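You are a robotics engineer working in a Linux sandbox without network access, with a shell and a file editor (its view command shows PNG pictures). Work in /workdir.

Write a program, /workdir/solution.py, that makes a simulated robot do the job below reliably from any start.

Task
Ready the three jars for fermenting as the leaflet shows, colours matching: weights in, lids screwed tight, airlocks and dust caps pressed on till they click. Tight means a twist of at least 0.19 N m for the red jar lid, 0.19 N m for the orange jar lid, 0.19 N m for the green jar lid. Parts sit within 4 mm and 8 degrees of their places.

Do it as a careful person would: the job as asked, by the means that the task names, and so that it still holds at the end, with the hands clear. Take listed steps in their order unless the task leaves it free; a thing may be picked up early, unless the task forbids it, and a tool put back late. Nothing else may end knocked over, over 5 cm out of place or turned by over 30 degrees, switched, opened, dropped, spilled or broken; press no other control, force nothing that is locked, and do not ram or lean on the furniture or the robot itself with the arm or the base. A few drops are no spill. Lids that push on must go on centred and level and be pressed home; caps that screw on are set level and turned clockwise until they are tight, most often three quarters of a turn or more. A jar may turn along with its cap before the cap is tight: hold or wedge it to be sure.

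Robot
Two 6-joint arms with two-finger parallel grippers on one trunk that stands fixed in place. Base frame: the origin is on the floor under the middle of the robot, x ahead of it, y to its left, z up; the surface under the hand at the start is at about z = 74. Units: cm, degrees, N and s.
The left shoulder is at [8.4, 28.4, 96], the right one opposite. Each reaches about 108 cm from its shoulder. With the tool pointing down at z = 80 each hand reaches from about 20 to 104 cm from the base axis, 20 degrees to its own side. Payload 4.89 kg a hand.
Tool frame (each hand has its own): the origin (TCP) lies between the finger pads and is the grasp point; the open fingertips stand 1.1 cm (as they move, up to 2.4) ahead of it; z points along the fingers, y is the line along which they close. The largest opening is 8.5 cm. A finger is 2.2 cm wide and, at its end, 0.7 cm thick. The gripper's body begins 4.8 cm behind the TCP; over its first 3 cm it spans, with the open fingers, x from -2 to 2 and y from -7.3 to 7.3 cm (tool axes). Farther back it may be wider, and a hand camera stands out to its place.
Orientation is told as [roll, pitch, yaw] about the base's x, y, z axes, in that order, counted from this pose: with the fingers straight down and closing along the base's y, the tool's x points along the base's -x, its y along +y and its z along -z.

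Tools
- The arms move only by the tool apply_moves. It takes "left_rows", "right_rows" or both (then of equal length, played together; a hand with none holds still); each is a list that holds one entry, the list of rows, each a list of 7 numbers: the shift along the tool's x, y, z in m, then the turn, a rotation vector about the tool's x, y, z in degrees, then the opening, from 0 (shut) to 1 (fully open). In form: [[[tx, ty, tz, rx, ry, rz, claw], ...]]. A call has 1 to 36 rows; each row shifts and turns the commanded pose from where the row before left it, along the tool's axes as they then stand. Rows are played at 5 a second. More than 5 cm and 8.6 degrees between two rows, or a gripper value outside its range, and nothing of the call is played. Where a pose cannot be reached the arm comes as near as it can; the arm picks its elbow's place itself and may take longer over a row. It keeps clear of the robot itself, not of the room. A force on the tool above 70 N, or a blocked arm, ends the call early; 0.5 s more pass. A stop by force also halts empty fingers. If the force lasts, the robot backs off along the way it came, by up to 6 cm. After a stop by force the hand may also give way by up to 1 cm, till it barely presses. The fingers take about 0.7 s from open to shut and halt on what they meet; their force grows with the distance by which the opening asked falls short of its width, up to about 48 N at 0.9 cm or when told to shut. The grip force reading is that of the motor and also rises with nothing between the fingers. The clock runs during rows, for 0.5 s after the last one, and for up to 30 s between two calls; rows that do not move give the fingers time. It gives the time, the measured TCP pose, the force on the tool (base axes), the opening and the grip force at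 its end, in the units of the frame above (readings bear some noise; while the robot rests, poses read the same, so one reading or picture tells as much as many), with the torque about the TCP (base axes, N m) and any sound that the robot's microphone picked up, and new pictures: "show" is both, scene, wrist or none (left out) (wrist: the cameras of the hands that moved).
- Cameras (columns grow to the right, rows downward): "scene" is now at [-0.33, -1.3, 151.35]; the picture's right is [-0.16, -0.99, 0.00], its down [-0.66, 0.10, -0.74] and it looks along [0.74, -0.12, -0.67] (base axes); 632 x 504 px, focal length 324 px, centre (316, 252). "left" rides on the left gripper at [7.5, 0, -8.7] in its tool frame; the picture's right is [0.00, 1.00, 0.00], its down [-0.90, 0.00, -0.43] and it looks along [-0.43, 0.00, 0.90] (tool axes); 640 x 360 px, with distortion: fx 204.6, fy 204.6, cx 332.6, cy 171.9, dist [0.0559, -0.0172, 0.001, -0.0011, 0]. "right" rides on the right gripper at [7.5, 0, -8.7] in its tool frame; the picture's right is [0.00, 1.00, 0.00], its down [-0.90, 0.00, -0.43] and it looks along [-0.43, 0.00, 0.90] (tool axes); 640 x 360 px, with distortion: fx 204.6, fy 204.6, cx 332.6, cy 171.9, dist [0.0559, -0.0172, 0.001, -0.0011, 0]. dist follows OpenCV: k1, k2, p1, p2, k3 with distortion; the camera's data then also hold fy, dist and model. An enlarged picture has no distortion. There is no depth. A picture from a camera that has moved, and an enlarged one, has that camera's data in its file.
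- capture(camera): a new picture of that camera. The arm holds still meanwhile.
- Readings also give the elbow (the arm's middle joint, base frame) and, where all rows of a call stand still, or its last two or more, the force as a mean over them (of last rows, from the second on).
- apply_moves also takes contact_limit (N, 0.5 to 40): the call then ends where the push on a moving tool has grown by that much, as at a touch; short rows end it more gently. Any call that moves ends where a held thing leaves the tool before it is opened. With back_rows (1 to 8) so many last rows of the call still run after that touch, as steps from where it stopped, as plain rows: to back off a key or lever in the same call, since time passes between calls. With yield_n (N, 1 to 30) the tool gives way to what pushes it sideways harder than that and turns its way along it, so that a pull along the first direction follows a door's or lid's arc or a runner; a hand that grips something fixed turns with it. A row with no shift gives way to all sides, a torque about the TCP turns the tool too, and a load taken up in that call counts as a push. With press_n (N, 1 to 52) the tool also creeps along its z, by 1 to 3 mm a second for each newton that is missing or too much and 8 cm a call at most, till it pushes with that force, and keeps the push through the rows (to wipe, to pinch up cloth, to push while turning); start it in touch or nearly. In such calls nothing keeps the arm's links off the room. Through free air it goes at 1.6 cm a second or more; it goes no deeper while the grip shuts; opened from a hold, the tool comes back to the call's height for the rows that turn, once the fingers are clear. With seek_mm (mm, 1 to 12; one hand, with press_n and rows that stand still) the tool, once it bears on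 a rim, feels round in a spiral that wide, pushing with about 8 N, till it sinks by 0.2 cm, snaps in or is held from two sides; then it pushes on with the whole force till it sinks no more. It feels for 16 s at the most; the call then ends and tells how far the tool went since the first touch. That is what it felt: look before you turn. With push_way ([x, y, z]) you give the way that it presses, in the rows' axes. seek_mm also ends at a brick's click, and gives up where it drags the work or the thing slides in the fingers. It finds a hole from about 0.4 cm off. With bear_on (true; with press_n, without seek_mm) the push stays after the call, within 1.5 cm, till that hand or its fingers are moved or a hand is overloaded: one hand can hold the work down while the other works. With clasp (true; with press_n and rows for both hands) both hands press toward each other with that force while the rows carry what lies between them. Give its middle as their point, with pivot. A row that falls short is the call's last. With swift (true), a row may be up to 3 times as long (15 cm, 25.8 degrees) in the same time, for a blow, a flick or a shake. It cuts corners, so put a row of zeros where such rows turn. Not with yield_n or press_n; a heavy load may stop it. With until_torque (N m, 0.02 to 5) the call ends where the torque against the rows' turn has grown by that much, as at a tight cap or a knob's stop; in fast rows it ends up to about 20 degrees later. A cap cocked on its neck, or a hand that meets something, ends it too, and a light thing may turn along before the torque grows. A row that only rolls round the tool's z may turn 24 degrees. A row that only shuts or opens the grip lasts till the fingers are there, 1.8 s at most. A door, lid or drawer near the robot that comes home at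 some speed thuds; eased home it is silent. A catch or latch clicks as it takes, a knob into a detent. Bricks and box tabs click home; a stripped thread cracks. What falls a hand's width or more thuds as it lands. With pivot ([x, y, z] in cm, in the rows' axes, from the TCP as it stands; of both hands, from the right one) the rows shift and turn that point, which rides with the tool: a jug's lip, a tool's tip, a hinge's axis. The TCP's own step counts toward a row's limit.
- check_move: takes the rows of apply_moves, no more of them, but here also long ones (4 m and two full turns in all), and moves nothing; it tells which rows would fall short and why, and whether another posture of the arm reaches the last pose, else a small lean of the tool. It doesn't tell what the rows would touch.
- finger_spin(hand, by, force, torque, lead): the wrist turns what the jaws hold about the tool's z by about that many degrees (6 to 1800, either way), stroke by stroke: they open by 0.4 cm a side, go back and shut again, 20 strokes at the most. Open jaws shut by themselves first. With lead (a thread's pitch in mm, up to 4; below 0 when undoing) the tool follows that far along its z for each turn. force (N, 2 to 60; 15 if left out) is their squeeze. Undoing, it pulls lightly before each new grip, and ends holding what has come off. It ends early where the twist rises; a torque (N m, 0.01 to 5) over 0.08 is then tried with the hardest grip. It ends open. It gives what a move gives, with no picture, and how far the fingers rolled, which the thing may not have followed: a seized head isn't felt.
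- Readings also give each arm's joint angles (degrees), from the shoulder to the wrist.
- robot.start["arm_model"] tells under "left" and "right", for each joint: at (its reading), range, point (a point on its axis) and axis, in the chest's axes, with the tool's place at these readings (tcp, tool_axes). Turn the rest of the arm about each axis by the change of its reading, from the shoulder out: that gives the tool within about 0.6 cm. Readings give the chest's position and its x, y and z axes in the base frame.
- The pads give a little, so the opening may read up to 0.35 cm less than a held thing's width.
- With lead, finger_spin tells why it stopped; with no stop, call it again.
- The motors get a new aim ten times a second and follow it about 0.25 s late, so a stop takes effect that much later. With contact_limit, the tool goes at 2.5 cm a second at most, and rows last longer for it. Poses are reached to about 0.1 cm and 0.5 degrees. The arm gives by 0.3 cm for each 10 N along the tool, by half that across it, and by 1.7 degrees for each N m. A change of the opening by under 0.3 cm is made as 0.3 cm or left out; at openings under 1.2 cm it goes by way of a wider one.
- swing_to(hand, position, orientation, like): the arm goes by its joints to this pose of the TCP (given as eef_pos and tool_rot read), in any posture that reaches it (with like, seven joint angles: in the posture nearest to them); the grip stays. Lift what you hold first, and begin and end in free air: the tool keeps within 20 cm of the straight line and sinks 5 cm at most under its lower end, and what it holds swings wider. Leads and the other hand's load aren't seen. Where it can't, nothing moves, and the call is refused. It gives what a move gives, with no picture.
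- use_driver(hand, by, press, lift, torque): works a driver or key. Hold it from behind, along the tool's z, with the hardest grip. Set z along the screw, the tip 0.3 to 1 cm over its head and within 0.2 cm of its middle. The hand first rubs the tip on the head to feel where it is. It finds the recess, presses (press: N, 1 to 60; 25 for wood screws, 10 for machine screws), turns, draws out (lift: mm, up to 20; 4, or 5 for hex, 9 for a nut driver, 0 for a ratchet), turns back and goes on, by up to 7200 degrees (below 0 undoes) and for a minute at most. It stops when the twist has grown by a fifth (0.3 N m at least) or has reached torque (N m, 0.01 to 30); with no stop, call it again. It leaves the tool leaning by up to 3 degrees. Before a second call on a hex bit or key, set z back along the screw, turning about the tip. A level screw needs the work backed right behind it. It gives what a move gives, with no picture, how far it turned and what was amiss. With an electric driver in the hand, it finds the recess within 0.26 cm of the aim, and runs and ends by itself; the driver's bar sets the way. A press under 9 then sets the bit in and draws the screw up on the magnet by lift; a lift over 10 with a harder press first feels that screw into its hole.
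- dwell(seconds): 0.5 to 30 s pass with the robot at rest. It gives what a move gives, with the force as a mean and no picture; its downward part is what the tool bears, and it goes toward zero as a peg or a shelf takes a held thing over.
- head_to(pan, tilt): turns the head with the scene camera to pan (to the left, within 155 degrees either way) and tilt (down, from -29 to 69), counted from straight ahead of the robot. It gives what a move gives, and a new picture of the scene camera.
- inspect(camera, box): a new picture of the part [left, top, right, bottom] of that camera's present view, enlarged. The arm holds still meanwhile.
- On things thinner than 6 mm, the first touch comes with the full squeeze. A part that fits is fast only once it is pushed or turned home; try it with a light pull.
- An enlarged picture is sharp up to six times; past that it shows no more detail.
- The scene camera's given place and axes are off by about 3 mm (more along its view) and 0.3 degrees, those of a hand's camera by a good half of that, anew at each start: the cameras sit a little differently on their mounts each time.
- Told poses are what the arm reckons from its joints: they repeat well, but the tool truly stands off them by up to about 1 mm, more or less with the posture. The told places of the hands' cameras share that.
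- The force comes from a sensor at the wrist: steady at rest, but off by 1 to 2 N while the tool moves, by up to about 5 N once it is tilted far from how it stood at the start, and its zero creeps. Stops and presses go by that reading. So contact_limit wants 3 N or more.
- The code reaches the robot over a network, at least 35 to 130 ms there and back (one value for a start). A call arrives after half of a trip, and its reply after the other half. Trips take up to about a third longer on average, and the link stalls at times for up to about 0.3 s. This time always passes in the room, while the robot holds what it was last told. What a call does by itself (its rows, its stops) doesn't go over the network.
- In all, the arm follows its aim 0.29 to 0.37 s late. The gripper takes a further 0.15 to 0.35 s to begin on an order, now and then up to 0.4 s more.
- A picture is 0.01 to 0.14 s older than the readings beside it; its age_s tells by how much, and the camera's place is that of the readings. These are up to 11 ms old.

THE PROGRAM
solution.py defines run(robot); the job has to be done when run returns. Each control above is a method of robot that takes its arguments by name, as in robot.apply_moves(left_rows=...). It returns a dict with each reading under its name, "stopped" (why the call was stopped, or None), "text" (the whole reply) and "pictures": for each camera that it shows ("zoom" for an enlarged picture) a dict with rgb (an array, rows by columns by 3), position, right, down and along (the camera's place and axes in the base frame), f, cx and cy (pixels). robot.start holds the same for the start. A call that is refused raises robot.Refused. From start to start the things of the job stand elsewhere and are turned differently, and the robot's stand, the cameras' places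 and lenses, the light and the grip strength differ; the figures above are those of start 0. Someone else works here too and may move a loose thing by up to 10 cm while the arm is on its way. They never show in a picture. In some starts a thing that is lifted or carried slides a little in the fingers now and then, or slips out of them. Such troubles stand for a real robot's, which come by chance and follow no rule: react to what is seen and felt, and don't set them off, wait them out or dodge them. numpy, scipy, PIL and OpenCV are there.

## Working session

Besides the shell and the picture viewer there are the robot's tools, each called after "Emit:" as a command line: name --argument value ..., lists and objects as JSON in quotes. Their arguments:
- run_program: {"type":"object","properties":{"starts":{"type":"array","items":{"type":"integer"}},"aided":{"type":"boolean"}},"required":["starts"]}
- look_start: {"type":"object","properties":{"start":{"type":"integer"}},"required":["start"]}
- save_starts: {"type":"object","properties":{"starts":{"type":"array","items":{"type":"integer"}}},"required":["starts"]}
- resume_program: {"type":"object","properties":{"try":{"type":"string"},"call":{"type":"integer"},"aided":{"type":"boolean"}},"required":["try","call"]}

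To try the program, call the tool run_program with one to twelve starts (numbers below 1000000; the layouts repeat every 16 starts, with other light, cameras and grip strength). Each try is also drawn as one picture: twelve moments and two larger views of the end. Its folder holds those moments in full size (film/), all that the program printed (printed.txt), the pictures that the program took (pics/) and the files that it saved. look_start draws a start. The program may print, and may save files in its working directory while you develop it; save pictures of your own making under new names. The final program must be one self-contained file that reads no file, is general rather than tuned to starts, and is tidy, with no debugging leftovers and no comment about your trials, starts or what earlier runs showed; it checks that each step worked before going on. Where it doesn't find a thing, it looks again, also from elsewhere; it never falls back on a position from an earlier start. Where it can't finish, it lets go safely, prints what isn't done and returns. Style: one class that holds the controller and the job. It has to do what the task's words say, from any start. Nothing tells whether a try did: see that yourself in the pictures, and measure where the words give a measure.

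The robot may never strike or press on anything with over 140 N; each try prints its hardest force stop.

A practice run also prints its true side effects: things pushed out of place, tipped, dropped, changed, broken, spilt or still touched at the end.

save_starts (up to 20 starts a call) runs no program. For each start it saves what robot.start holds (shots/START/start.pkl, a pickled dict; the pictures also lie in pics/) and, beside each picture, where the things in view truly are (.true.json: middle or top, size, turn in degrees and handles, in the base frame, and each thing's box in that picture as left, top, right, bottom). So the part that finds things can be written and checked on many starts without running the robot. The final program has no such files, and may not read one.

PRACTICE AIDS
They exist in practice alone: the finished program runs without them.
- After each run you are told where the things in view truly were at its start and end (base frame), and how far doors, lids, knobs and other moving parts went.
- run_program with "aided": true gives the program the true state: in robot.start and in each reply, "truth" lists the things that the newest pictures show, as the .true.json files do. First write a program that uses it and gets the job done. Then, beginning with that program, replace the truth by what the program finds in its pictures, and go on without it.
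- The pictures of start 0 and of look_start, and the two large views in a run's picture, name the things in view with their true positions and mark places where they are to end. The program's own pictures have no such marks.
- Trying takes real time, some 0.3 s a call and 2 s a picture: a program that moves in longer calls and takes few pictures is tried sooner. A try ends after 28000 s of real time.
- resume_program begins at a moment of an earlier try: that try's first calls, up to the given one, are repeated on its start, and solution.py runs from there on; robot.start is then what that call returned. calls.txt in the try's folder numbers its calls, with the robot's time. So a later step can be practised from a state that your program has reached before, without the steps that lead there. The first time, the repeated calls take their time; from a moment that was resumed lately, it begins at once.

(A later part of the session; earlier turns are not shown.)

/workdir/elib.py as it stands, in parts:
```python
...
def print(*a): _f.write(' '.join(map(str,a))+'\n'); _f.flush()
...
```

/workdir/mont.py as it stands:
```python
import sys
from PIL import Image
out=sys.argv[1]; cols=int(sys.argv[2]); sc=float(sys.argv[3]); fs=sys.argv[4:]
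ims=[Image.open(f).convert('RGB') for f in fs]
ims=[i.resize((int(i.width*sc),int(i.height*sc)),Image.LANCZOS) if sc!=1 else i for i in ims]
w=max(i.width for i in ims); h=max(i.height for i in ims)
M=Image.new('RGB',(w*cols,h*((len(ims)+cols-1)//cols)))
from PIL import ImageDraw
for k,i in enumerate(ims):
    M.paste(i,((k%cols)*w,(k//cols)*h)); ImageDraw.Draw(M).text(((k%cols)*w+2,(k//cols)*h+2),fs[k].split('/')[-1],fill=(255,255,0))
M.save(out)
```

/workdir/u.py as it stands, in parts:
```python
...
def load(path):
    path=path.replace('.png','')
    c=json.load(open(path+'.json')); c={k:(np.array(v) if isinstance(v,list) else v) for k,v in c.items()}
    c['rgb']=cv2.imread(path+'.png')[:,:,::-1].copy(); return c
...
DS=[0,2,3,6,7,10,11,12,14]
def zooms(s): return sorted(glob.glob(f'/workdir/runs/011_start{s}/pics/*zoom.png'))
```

View /workdir/v/m1.png

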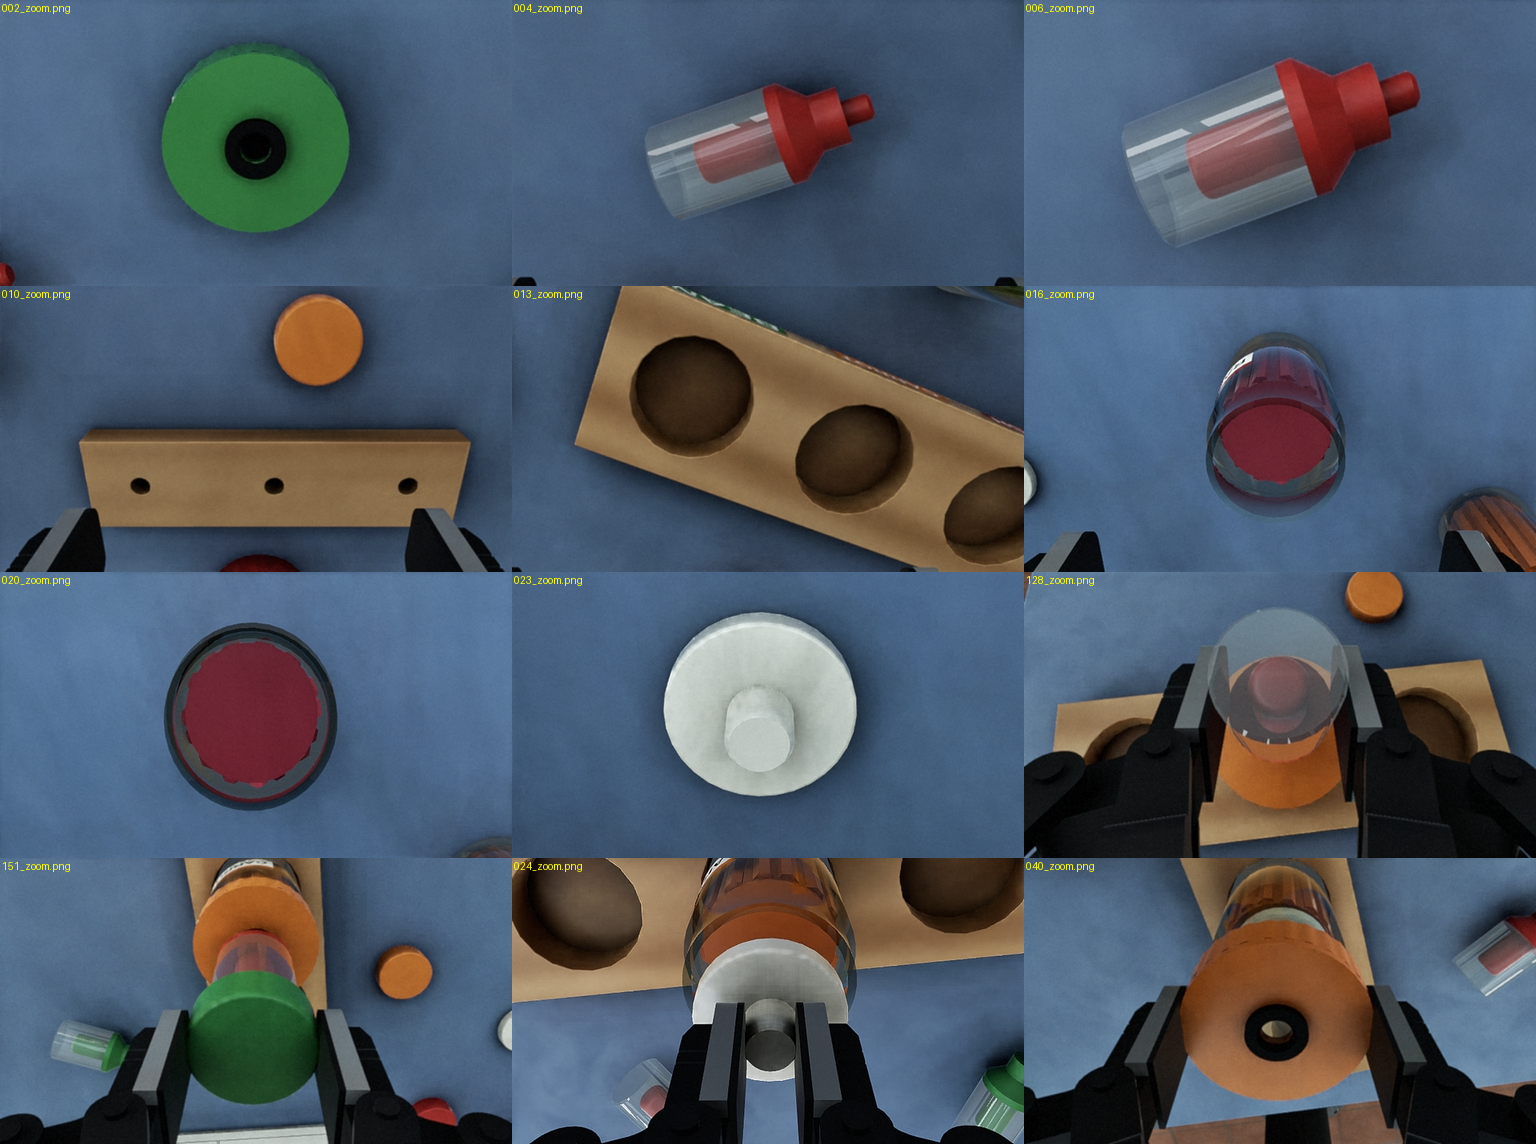

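```bash
cd /workdir && python mont.py v/m1.png 3 1.0 runs/011_start11/pics/{003_scene,004_zoom,005_zoom,006_zoom,007_zoom}.png runs/011_start7/pics/005_zoom.png; cat e5.py | head -60; cat runs/011_start11/pics/009_zoom.json; python - <<'E'
import pickle
s=pickle.load(open('/workdir/shots/3/start.pkl','rb'))
print(s.keys()); print({k:(v if k!='rgb' else v.shape) for k,v in s['pictures']['left'].items()})
E
```

```text
def run(robot):
    b=B(robot)
    def tt(*n): b.upd(robot.capture(camera='right')); b.tr(*n)
    L,R='left','right'
    b.go(R,[66,-19,88],tool(-51)); robot.dwell(seconds=10); tt('red air')
    A=np.array(b.truth['red airlock']['centre']); u=rz(129)@[1,0,0]
    A=A-u*.5; b.go(R,A+[0,0,7],tool(-51),claw=4.5); b.go(R,A+[0,0,1.2],tool(-51),step=1,contact_limit=5); b.grip(R,0); b.rel(R,[0,0,5],2)
    b.go(R,[75,-42,82],tool(0)); b.go(R,[75,-42,76.5],tool(0),step=.5,contact_limit=4); b.grip(R,5.5); b.rel(R,[0,0,6],2); tt('red air'); robot.dwell(seconds=3); tt('red air')
    A=np.array(b.truth['red airlock']['centre']); u=np.array([-1,0,0])
    Rg=tool(0,40); g=A+u*1.2-Rg[:,2]*1.2
    b.go(R,g-Rg[:,2]*7,Rg); tt('red air'); b.go(R,g,Rg,step=1,contact_limit=6); b.grip(R,0)
    if b.st['right_width']<2: return
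    p,Rg=b.pose(R); tip=Rg.T@(A-u*3.45-p); tip[1]=0
    b.rel(R,[0,0,16],5); tt('red air')
    Rp=tool(-90,-50)
    b.go(R,np.array([79.9,-20,90])-Rp@tip,Rp); b.go(R,np.array([80,-9.7,88])-Rp@tip,Rp); b.go(R,np.array([80,-9.7,86.6])-Rp@tip,Rp); tt('red air','orange jar'); b.zoom(R,[79.9,-9.8,88],10)
    b.rel(R,[0,0,-2],10,contact_limit=5); tt('red air')
    for pn in (8,15,25,35):
        b.play(R,[[0,0,0,0,0,0,0]]*5,'press%d'%pn,press_n=pn,push_way=list(map(float,Rp.T@[0,0,-1]))); tt('red air')
    b.grip(R,5.5); b.rel(R,-Rp[:,2]*8,3); tt('red air')
    b.go(R,[76.9,-31.8,95],tool(0),claw=6); b.go(R,[76.9,-31.8,76.6],tool(0),step=2); b.grip(R,0); b.rel(R,[0,0,20],5)
    b.go(R,[80,-9.7,97],tool(0)); b.go(R,[80,-9.7,95.3],tool(0)); tt('red air','green dust'); b.zoom(R,[79.9,-9.8,91],10)
    b.rel(R,[0,0,-2.4],12,contact_limit=5); tt('red air','green dust')
    for pn in (8,15,25,35):
        b.play(R,[[0,0,0,0,0,0,0]]*5,'press%d'%pn,press_n=pn); tt('red air','green dust')
    b.grip(R,6); b.rel(R,[0,0,5],2); tt('red air','green dust')
dict_keys(['stopped', 'text', 'time_s', 'left_eef_pos', 'left_tool_rot', 'left_ft_force', 'left_moment', 'left_width', 'left_grip_force', 'left_joint angles', 'left_elbow', 'right_eef_pos', 'right_tool_rot', 'right_ft_force', 'right_moment', 'right_width', 'right_grip_force', 'right_joint angles', 'right_elbow', 'chest position', 'chest axes', 'head pan, tilt', 'pictures', 'arm_model'])
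{'position': array([ 47.55,  10.65, 112.5 ]), 'right': array([-8.e-04,  1.e+00,  2.e-04]), 'down': array([9.023e-01, 6.000e-04, 4.311e-01]), 'along': array([ 4.311e-01,  4.000e-04, -9.023e-01]), 'f': 204.6, 'cx': 332.6, 'cy': 171.9, 'fy': 204.6, 'dist': array([ 0.0559, -0.0172,  0.001 , -0.0011,  0.    ]), 'model': 'radial', 'age_s': 0.04, 'rgb': (360, 640, 3)}Traceback (most recent call last):
  File "/workdir/mont.py", line 4, in <module>
    ims=[Image.open(f).convert('RGB') for f in fs]
         ~~~~~~~~~~^^^
    fp = builtins.open(filename, "rb")
FileNotFoundError: [Errno 2] No such file or directory: 'runs/011_start11/pics/003_scene.png'
cat: runs/011_start11/pics/009_zoom.json: No such file or directory
```

View /workdir/v/m1.png

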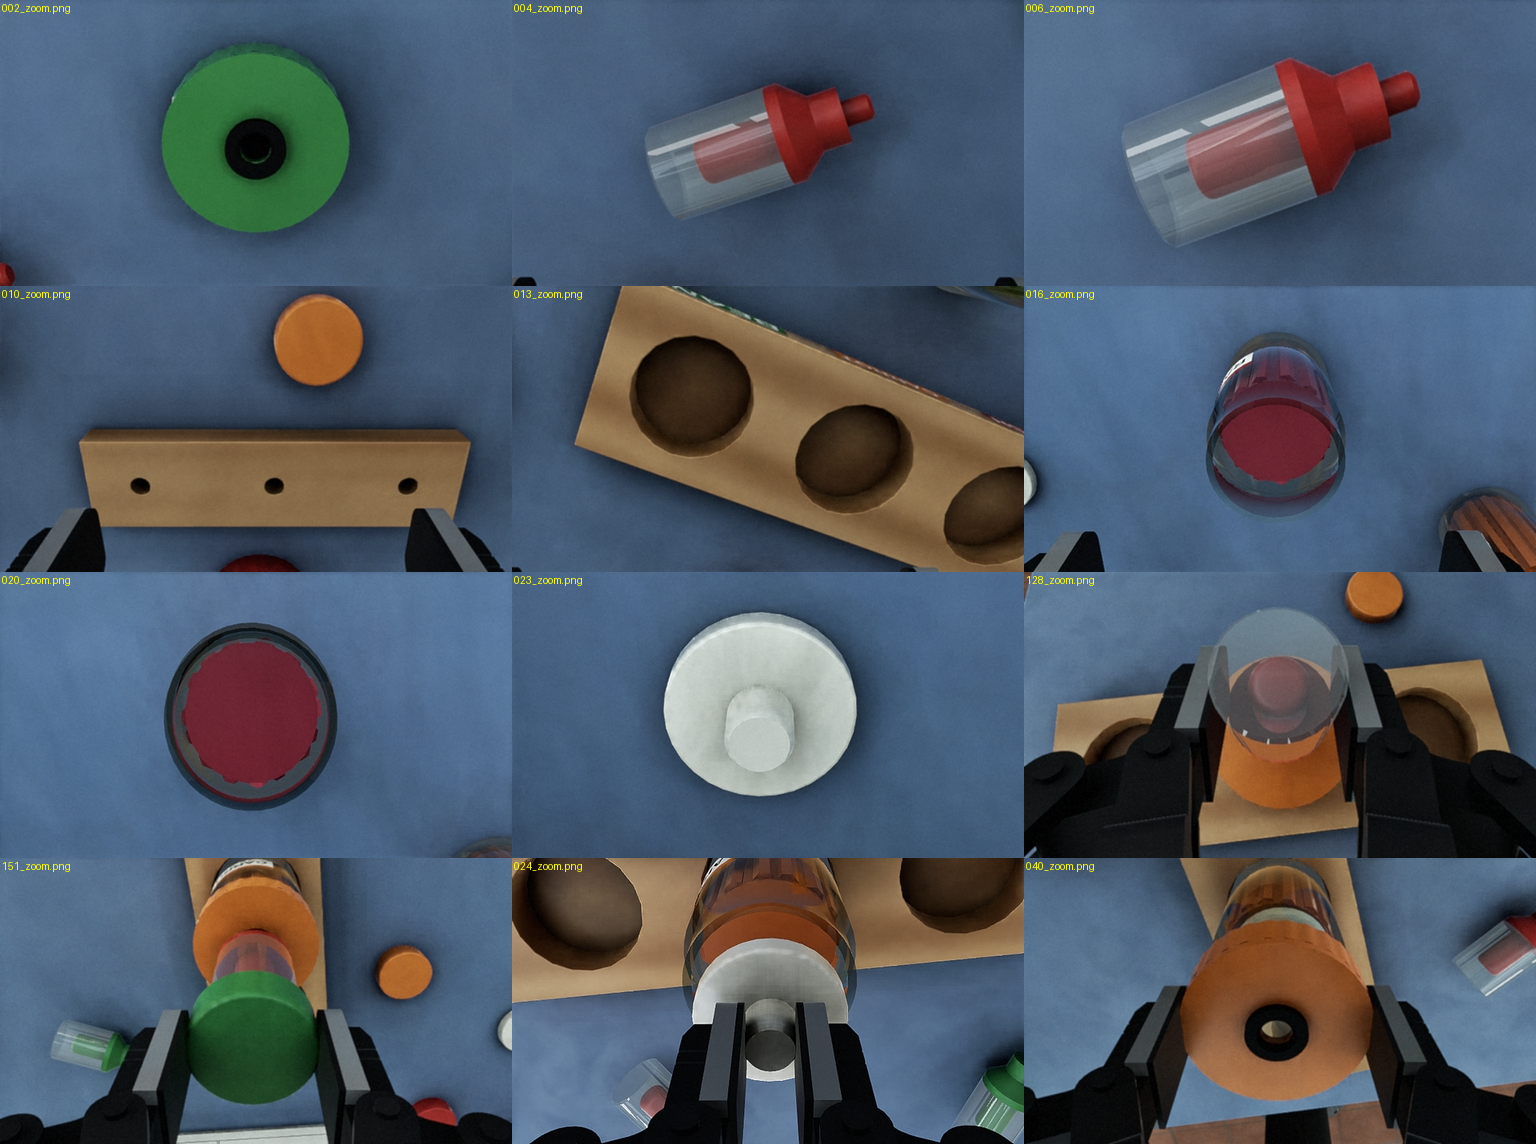

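```bash
cd /workdir && python mont.py v/m2.png 3 1.0 $(ls runs/011_start11/pics/*_scene.png | tail -1) $(ls runs/011_start11/pics/*_zoom.png | head -4) $(ls runs/011_start7/pics/*_zoom.png | sed -n 2p); cat $(ls runs/011_start11/pics/*_zoom.json | sed -n 5p); grep -n "torque\|press" e3.py e4.py | cut -c1-200
```

```text
{"position": [63.03, 18.22, 107.29], "right": [0.0004, 1.0, -0.0007], "down": [0.8154, 0.0, 0.5789], "along": [0.5789, -0.0008, -0.8154], "f": 374.9, "cx": 320.9, "cy": 212.9, "age_s": 0.017}e3.py:7:        b.play(R,[[0,0,0,0,0,0,0]]*3+[[0,0,0,0,0,3,0]]*5,'turn%d'%pn,press_n=pn,until_torque=.4); tt('orange jar','carrot')
e3.py:23:        b.play(R,[[0,0,0,0,0,0,0]]*5,'press%d'%pn,press_n=pn,push_way=list(map(float,Rp.T@[0,0,-1]))); tt('red air')
e3.py:29:        b.play(R,[[0,0,0,0,0,0,0]]*5,'press%d'%pn,press_n=pn); tt('red air','green dust')
e4.py:22:        b.play(R,[[0,0,0,0,0,0,0]]*5,'press%d'%pn,press_n=pn,push_way=list(map(float,Rp.T@[0,0,-1]))); tt('red air')
e4.py:28:        b.play(R,[[0,0,0,0,0,0,0]]*5,'press%d'%pn,press_n=pn); tt('red air','green dust')
```

View /workdir/v/m2.png

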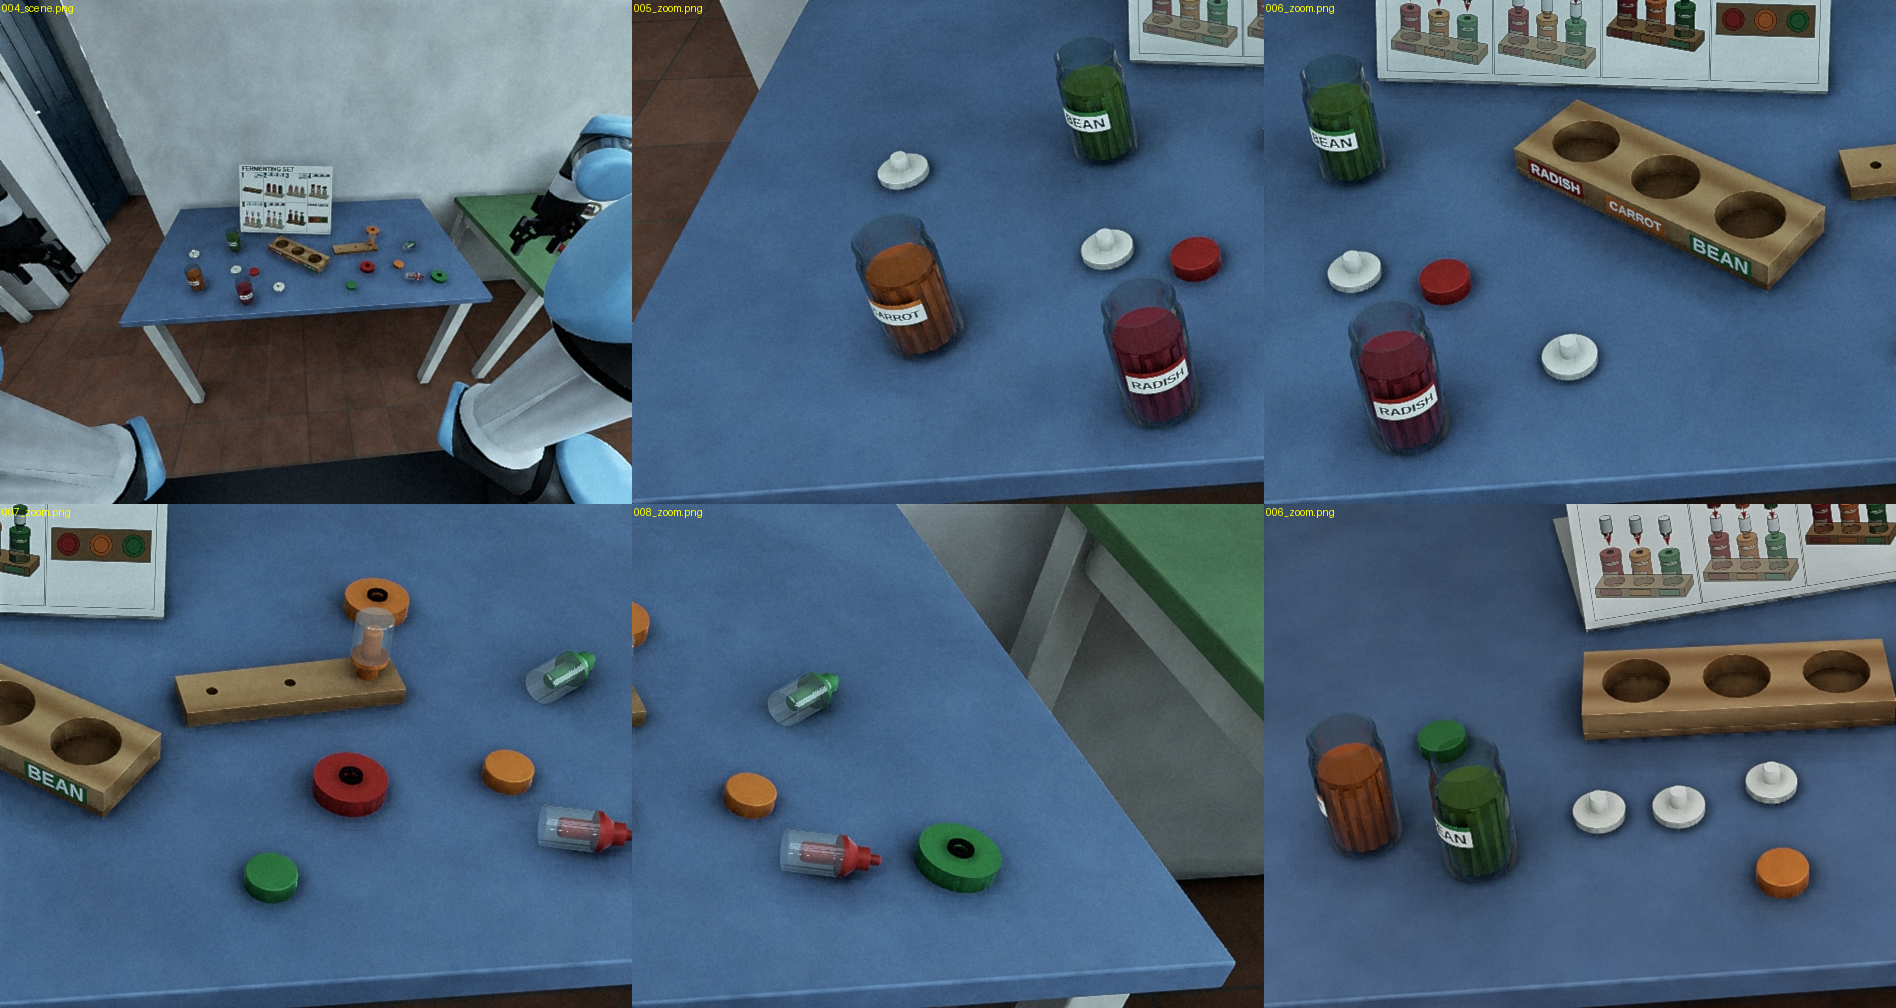

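```bash
cd /workdir
mkdir -p src && cat > src/a_base.py <<'E'
"""Readies three jars for fermenting: jars into the holder, weights, lids, airlocks, dust caps.

Units are cm, degrees and newtons, in the base frame. A tool pose is [x, y, z, yaw, tilt]: the
fingers always close along a level line, and a positive tilt puts the hand camera underneath.
"""
from types import SimpleNamespace as Record

import cv2
import numpy as np
from scipy.sparse.csgraph import dijkstra
from scipy.spatial.transform import Rotation

TABLE = 74.0
X, Y, UP = np.eye(3)
DOWNWARD = np.diag([-1.0, 1.0, -1.0])
SIDES = {"left": -1, "right": 1}
COLOURS = ("red", "orange", "green")
STAGES = ("jar", "weight", "lid", "airlock", "cap")

# The parts are round. layers: (low, high, radius there, radius there, paint), from the foot up;
# rims: (height, radius) of the sharp edges; width: between the fingers; pinch: height of the
# grasp on the part; depth: how far the fingertips reach past it; seat: height of the mounted
# part's foot over the table; entry: how far it goes down into or onto the part below.
SHAPES = {
    "jar": Record(
        layers=[(0.3, 8.5, 2.75, 2.75, "glass"), (9.1, 10.5, 2.48, 2.48, "glass"),
                (0.4, 7.6, 2.3, 2.3, "colour")],
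        rims=[(10.5, 2.48), (10.5, 2.22), (7.6, 2.3)],
        radius=2.75, height=10.5, width=5.5, pinch=7.5, depth=1.1, seat=0.8, entry=2.0),
    "weight": Record(
        layers=[(0.0, 0.7, 2.05, 2.05, "colour"), (0.7, 2.2, 0.7, 0.7, "colour")],
        rims=[(0.0, 2.05), (0.65, 2.03), (2.2, 0.6)],
        radius=2.05, height=2.2, width=1.4, pinch=1.9, depth=0.5, seat=8.4, entry=2.9),
    "lid": Record(
        layers=[(0.0, 1.6, 2.87, 2.87, "colour"), (1.6, 1.9, 0.92, 0.92, "black")],
        rims=[(0.0, 2.87), (1.6, 2.87), (1.6, 0.92), (1.9, 0.92)],
        radius=2.9, height=1.9, width=5.76, pinch=1.0, depth=0.65, seat=10.05, entry=1.25),
    "airlock": Record(
        layers=[(3.0, 6.9, 1.58, 1.58, "glass"), (3.0, 5.55, 0.78, 0.78, "pale"),
                (0.0, 0.85, 0.4, 0.4, "colour"), (0.85, 1.8, 0.87, 0.87, "colour"),
                (1.8, 2.6, 0.87, 1.58, "colour"), (2.6, 3.0, 1.58, 1.58, "colour")],
        rims=[(0.0, 0.3), (0.85, 0.87), (2.6, 1.58), (3.0, 1.58), (6.9, 1.58)],
        radius=1.58, height=6.9, width=3.18, pinch=4.6, depth=1.1, seat=11.0, entry=0.95),
    "cap": Record(
        layers=[(0.0, 1.4, 1.95, 1.95, "colour")],
        rims=[(0.0, 1.95), (1.37, 1.92)],
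        radius=1.95, height=1.4, width=3.9, pinch=0.9, depth=0.6, seat=16.9, entry=1.0),
}
HOLDER = np.array([26.0, 8.4, 2.8])
POCKETS = {"red": -8.5, "orange": 0.0, "green": 8.5}
POCKET_RADIUS = 2.88

# Hues as (log red/green, log blue/green), once the picture is balanced on the table top.
TABLE_RGB = np.array([72.0, 95.0, 128.0])
HUES = [("table", -0.28, 0.30), ("glass", -0.13, 0.13), ("white", -0.02, 0.0),
        ("wood", 0.26, -0.38), ("red", 1.15, 0.03), ("red", 0.75, 0.25),
        ("orange", 0.52, -0.72), ("orange", 0.62, -0.5), ("green", -0.8, -0.56),
        ("green", -0.4, -0.62), ("pale red", 0.28, 0.09), ("pale orange", 0.2, -0.13),
        ("pale green", -0.35, -0.1)]
TINTS = [name for name, _, _ in HUES] + ["black", "known"]


def turn(axis, degrees):
    """Rotation matrix, or a stack of them, about an axis."""
    return Rotation.from_rotvec(np.multiply.outer(degrees, axis), degrees=True).as_matrix()


def wrap(degrees):
    return (degrees + 180) % 360 - 180


def length(vectors):
    return np.sqrt(np.square(vectors).sum(-1))


def heading(vector):
    return np.degrees(np.arctan2(vector[1], vector[0]))


def copy_of(thing, **changes):
    return Record(**{**vars(thing), **changes})


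def circle(height, radius, count=48):
    """Points and tangents of a circle round the z axis."""
    angles = np.linspace(0, 2 * np.pi, count, endpoint=False)
    spokes = np.stack([np.cos(angles), np.sin(angles), 0 * angles], -1)
    return radius * spokes + height * UP, np.cross(UP, spokes)


def line(start, end, spacing=0.25):
    """Points and tangents of a straight edge, without its very ends."""
    count = max(2, int(length(end - start) / spacing))
    points = np.linspace(start, end, count + 2)[1:-1]
    return points, np.tile((end - start) / length(end - start), (count, 1))


def corners(thing):
    """The corners of a box-shaped thing, the lower four first."""
    ring = [(-0.5, -0.5), (0.5, -0.5), (0.5, 0.5), (-0.5, 0.5)]
    unit = np.array([(x, y, z) for z in (0, 1) for x, y in ring])
    return thing.pos + (unit * thing.size) @ thing.rot.T


def middle(thing):
    height = SHAPES[thing.kind].height if thing.kind in SHAPES else thing.size[2]
    return thing.pos + thing.rot[:, 2] * height / 2


def distance(thing, points):
    """Signed distance from points to the cylinder or box that encloses a thing."""
    local = (points - middle(thing)) @ thing.rot
    if thing.kind in SHAPES:
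        shape = SHAPES[thing.kind]
        over = [np.hypot(local[..., 0], local[..., 1]) - shape.radius,
                np.abs(local[..., 2]) - shape.height / 2]
    else:
        over = [np.abs(local[..., i]) - thing.size[i] / 2 for i in range(3)]
    outside = np.sqrt(sum(np.maximum(part, 0) ** 2 for part in over))
    return outside + np.minimum(np.maximum.reduce(over), 0)


def opaque_at(thing, points):
    """Which points lie inside the thing's opaque matter."""
    if thing.kind not in SHAPES:
        return distance(thing, points) < -0.02
    local = (points - thing.pos) @ thing.rot
    radius, height = np.hypot(local[..., 0], local[..., 1]), local[..., 2]
    return np.any([radius < np.interp(height, (low, high), (below, above), 0, 0) - 0.04
                   for low, high, below, above, paint in SHAPES[thing.kind].layers
                   if paint != "glass"], 0)


def outline(thing, eye):
    """Points and tangents of a thing's edges and of its contour as seen from the eye."""
    if thing.kind in SHAPES:
        shape = SHAPES[thing.kind]
        seen_from = (eye - thing.pos) @ thing.rot
        edges = [circle(height, radius, int(20 * radius) + 8) for height, radius in shape.rims]
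        for low, high, below, above, _ in shape.layers:
            level = below + (above - below) * (seen_from[2] - low) / (high - low)
            if abs(level) < length(seen_from[:2]):
                half = np.degrees(np.arccos(level / length(seen_from[:2])))
                for spoke in turn(UP, heading(seen_from) + np.array([-half, half])) @ X:
                    edges.append(line(below * spoke + low * UP, above * spoke + high * UP))
    else:
        box = corners(copy_of(thing, pos=0, rot=np.eye(3)))
        edges = [line(box[level + i], box[level + (i + 1) % 4], 0.5)
                 for level in (0, 4) for i in range(4)]
        points, tangents = circle(thing.size[2], POCKET_RADIUS)
        edges += [(points + offset * X, tangents) for offset in POCKETS.values()]
    points, tangents = (np.concatenate(column) for column in zip(*edges))
    return thing.pos + points @ thing.rot.T, tangents @ thing.rot.T


def project(view, points):
    """Pixel places of points in an undistorted picture."""
    local = (points - view.eye) @ view.axes
    return view.centre + view.focal * local[..., :2] / np.maximum(local[..., 2:], 0.5)


def lift(view, pixels, height):
    """Where the rays through pixels meet a level plane."""
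    flat = (np.asarray(pixels, float) - view.centre) / view.focal
    rays = flat @ view.axes[:, :2].T + view.axes[:, 2]
    return view.eye + rays * (height - view.eye[2]) / np.minimum(rays[..., 2:], -0.02)


def fill(image, pixels, value):
    """Paints the convex hull of the pixels."""
    hull = cv2.convexHull(np.round(16 * np.clip(pixels, -9999, 9999)).astype(np.int32))
    cv2.fillConvexPoly(image, hull, value, shift=4)


def hulls(thing):
    """(paint, points) for each convex piece of a thing, in drawing order."""
    if thing.kind not in SHAPES:
        return [("colour", corners(thing))]
    return [(paint, thing.pos + np.concatenate([circle(low, below, 24)[0],
                                                circle(high, above, 24)[0]]) @ thing.rot.T)
            for low, high, below, above, paint in SHAPES[thing.kind].layers]


def resting(thing, place, yaw, lean):
    """The part as it rests on the table with its middle over a place."""
    shape = SHAPES[thing.kind]
    rot = turn(UP, yaw) @ turn(Y, lean)
    rested = copy_of(thing, pos=np.append(place[:2], 0) - rot[:, 2] * shape.height / 2, rot=rot)
    lowest = 0 if lean == 0 else min(points[:, 2].min() for _, points in hulls(rested)) - rested.pos[2]
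    rested.pos[2] = TABLE - lowest
    return rested


def tip_reach(width):
    """How far the fingertips stand ahead of the TCP at an opening."""
    return np.sqrt(5.75 ** 2 - (width / 2 - 0.57) ** 2) - 3.3
E
cat > t2.py <<'E'
import sys; sys.path.insert(0,'src')
from a_base import *
from u import load,zooms,DS,truth
import glob
def mkview(c): return Record(rgb=c['rgb'],eye=np.array(c['position'],float),axes=np.array([c['right'],c['down'],c['along']]).T,focal=c['f'],centre=np.array([c['cx'],c['cy']])-.5)
def tints(rgb):
    logs=np.log(cv2.GaussianBlur(rgb.astype(np.float32),(0,0),1.0)+4)
    top=(logs[...,2]-logs[...,0]>.2)&(logs[...,2]>logs[...,1])&(logs[...,1]>3.8)
    logs+=np.log(TABLE_RGB)-np.median(logs[top],0)
    a,b=logs[...,0]-logs[...,1],logs[...,2]-logs[...,1]
    t=np.argmin([(a-x)**2+(b-y)**2 for _,x,y in HUES],0)
    t[logs.max(-1)<3.3]=TINTS.index('black')
    return t
PAL={'table':(120,80,50),'glass':(200,160,130),'white':(255,255,255),'wood':(60,110,140),'red':(0,0,255),'orange':(0,140,255),'green':(0,200,0),'pale red':(180,150,255),'pale orange':(150,220,255),'pale green':(170,255,170),'black':(0,0,0),'known':(90,90,90)}
pal=np.array([PAL[n] for n in TINTS],np.uint8)
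if __name__=='__main__':
    rows=[]
    for s in (0,3,11,14):
        z=zooms(s)
        rows.append(np.hstack([pal[tints(load(f)['rgb'])] for f in z[1:4]]))
    cv2.imwrite('v/m2.png',cv2.resize(np.vstack(rows),None,fx=.8,fy=.8,interpolation=cv2.INTER_AREA))
E
python t2.py
```

```text
(no output)
```

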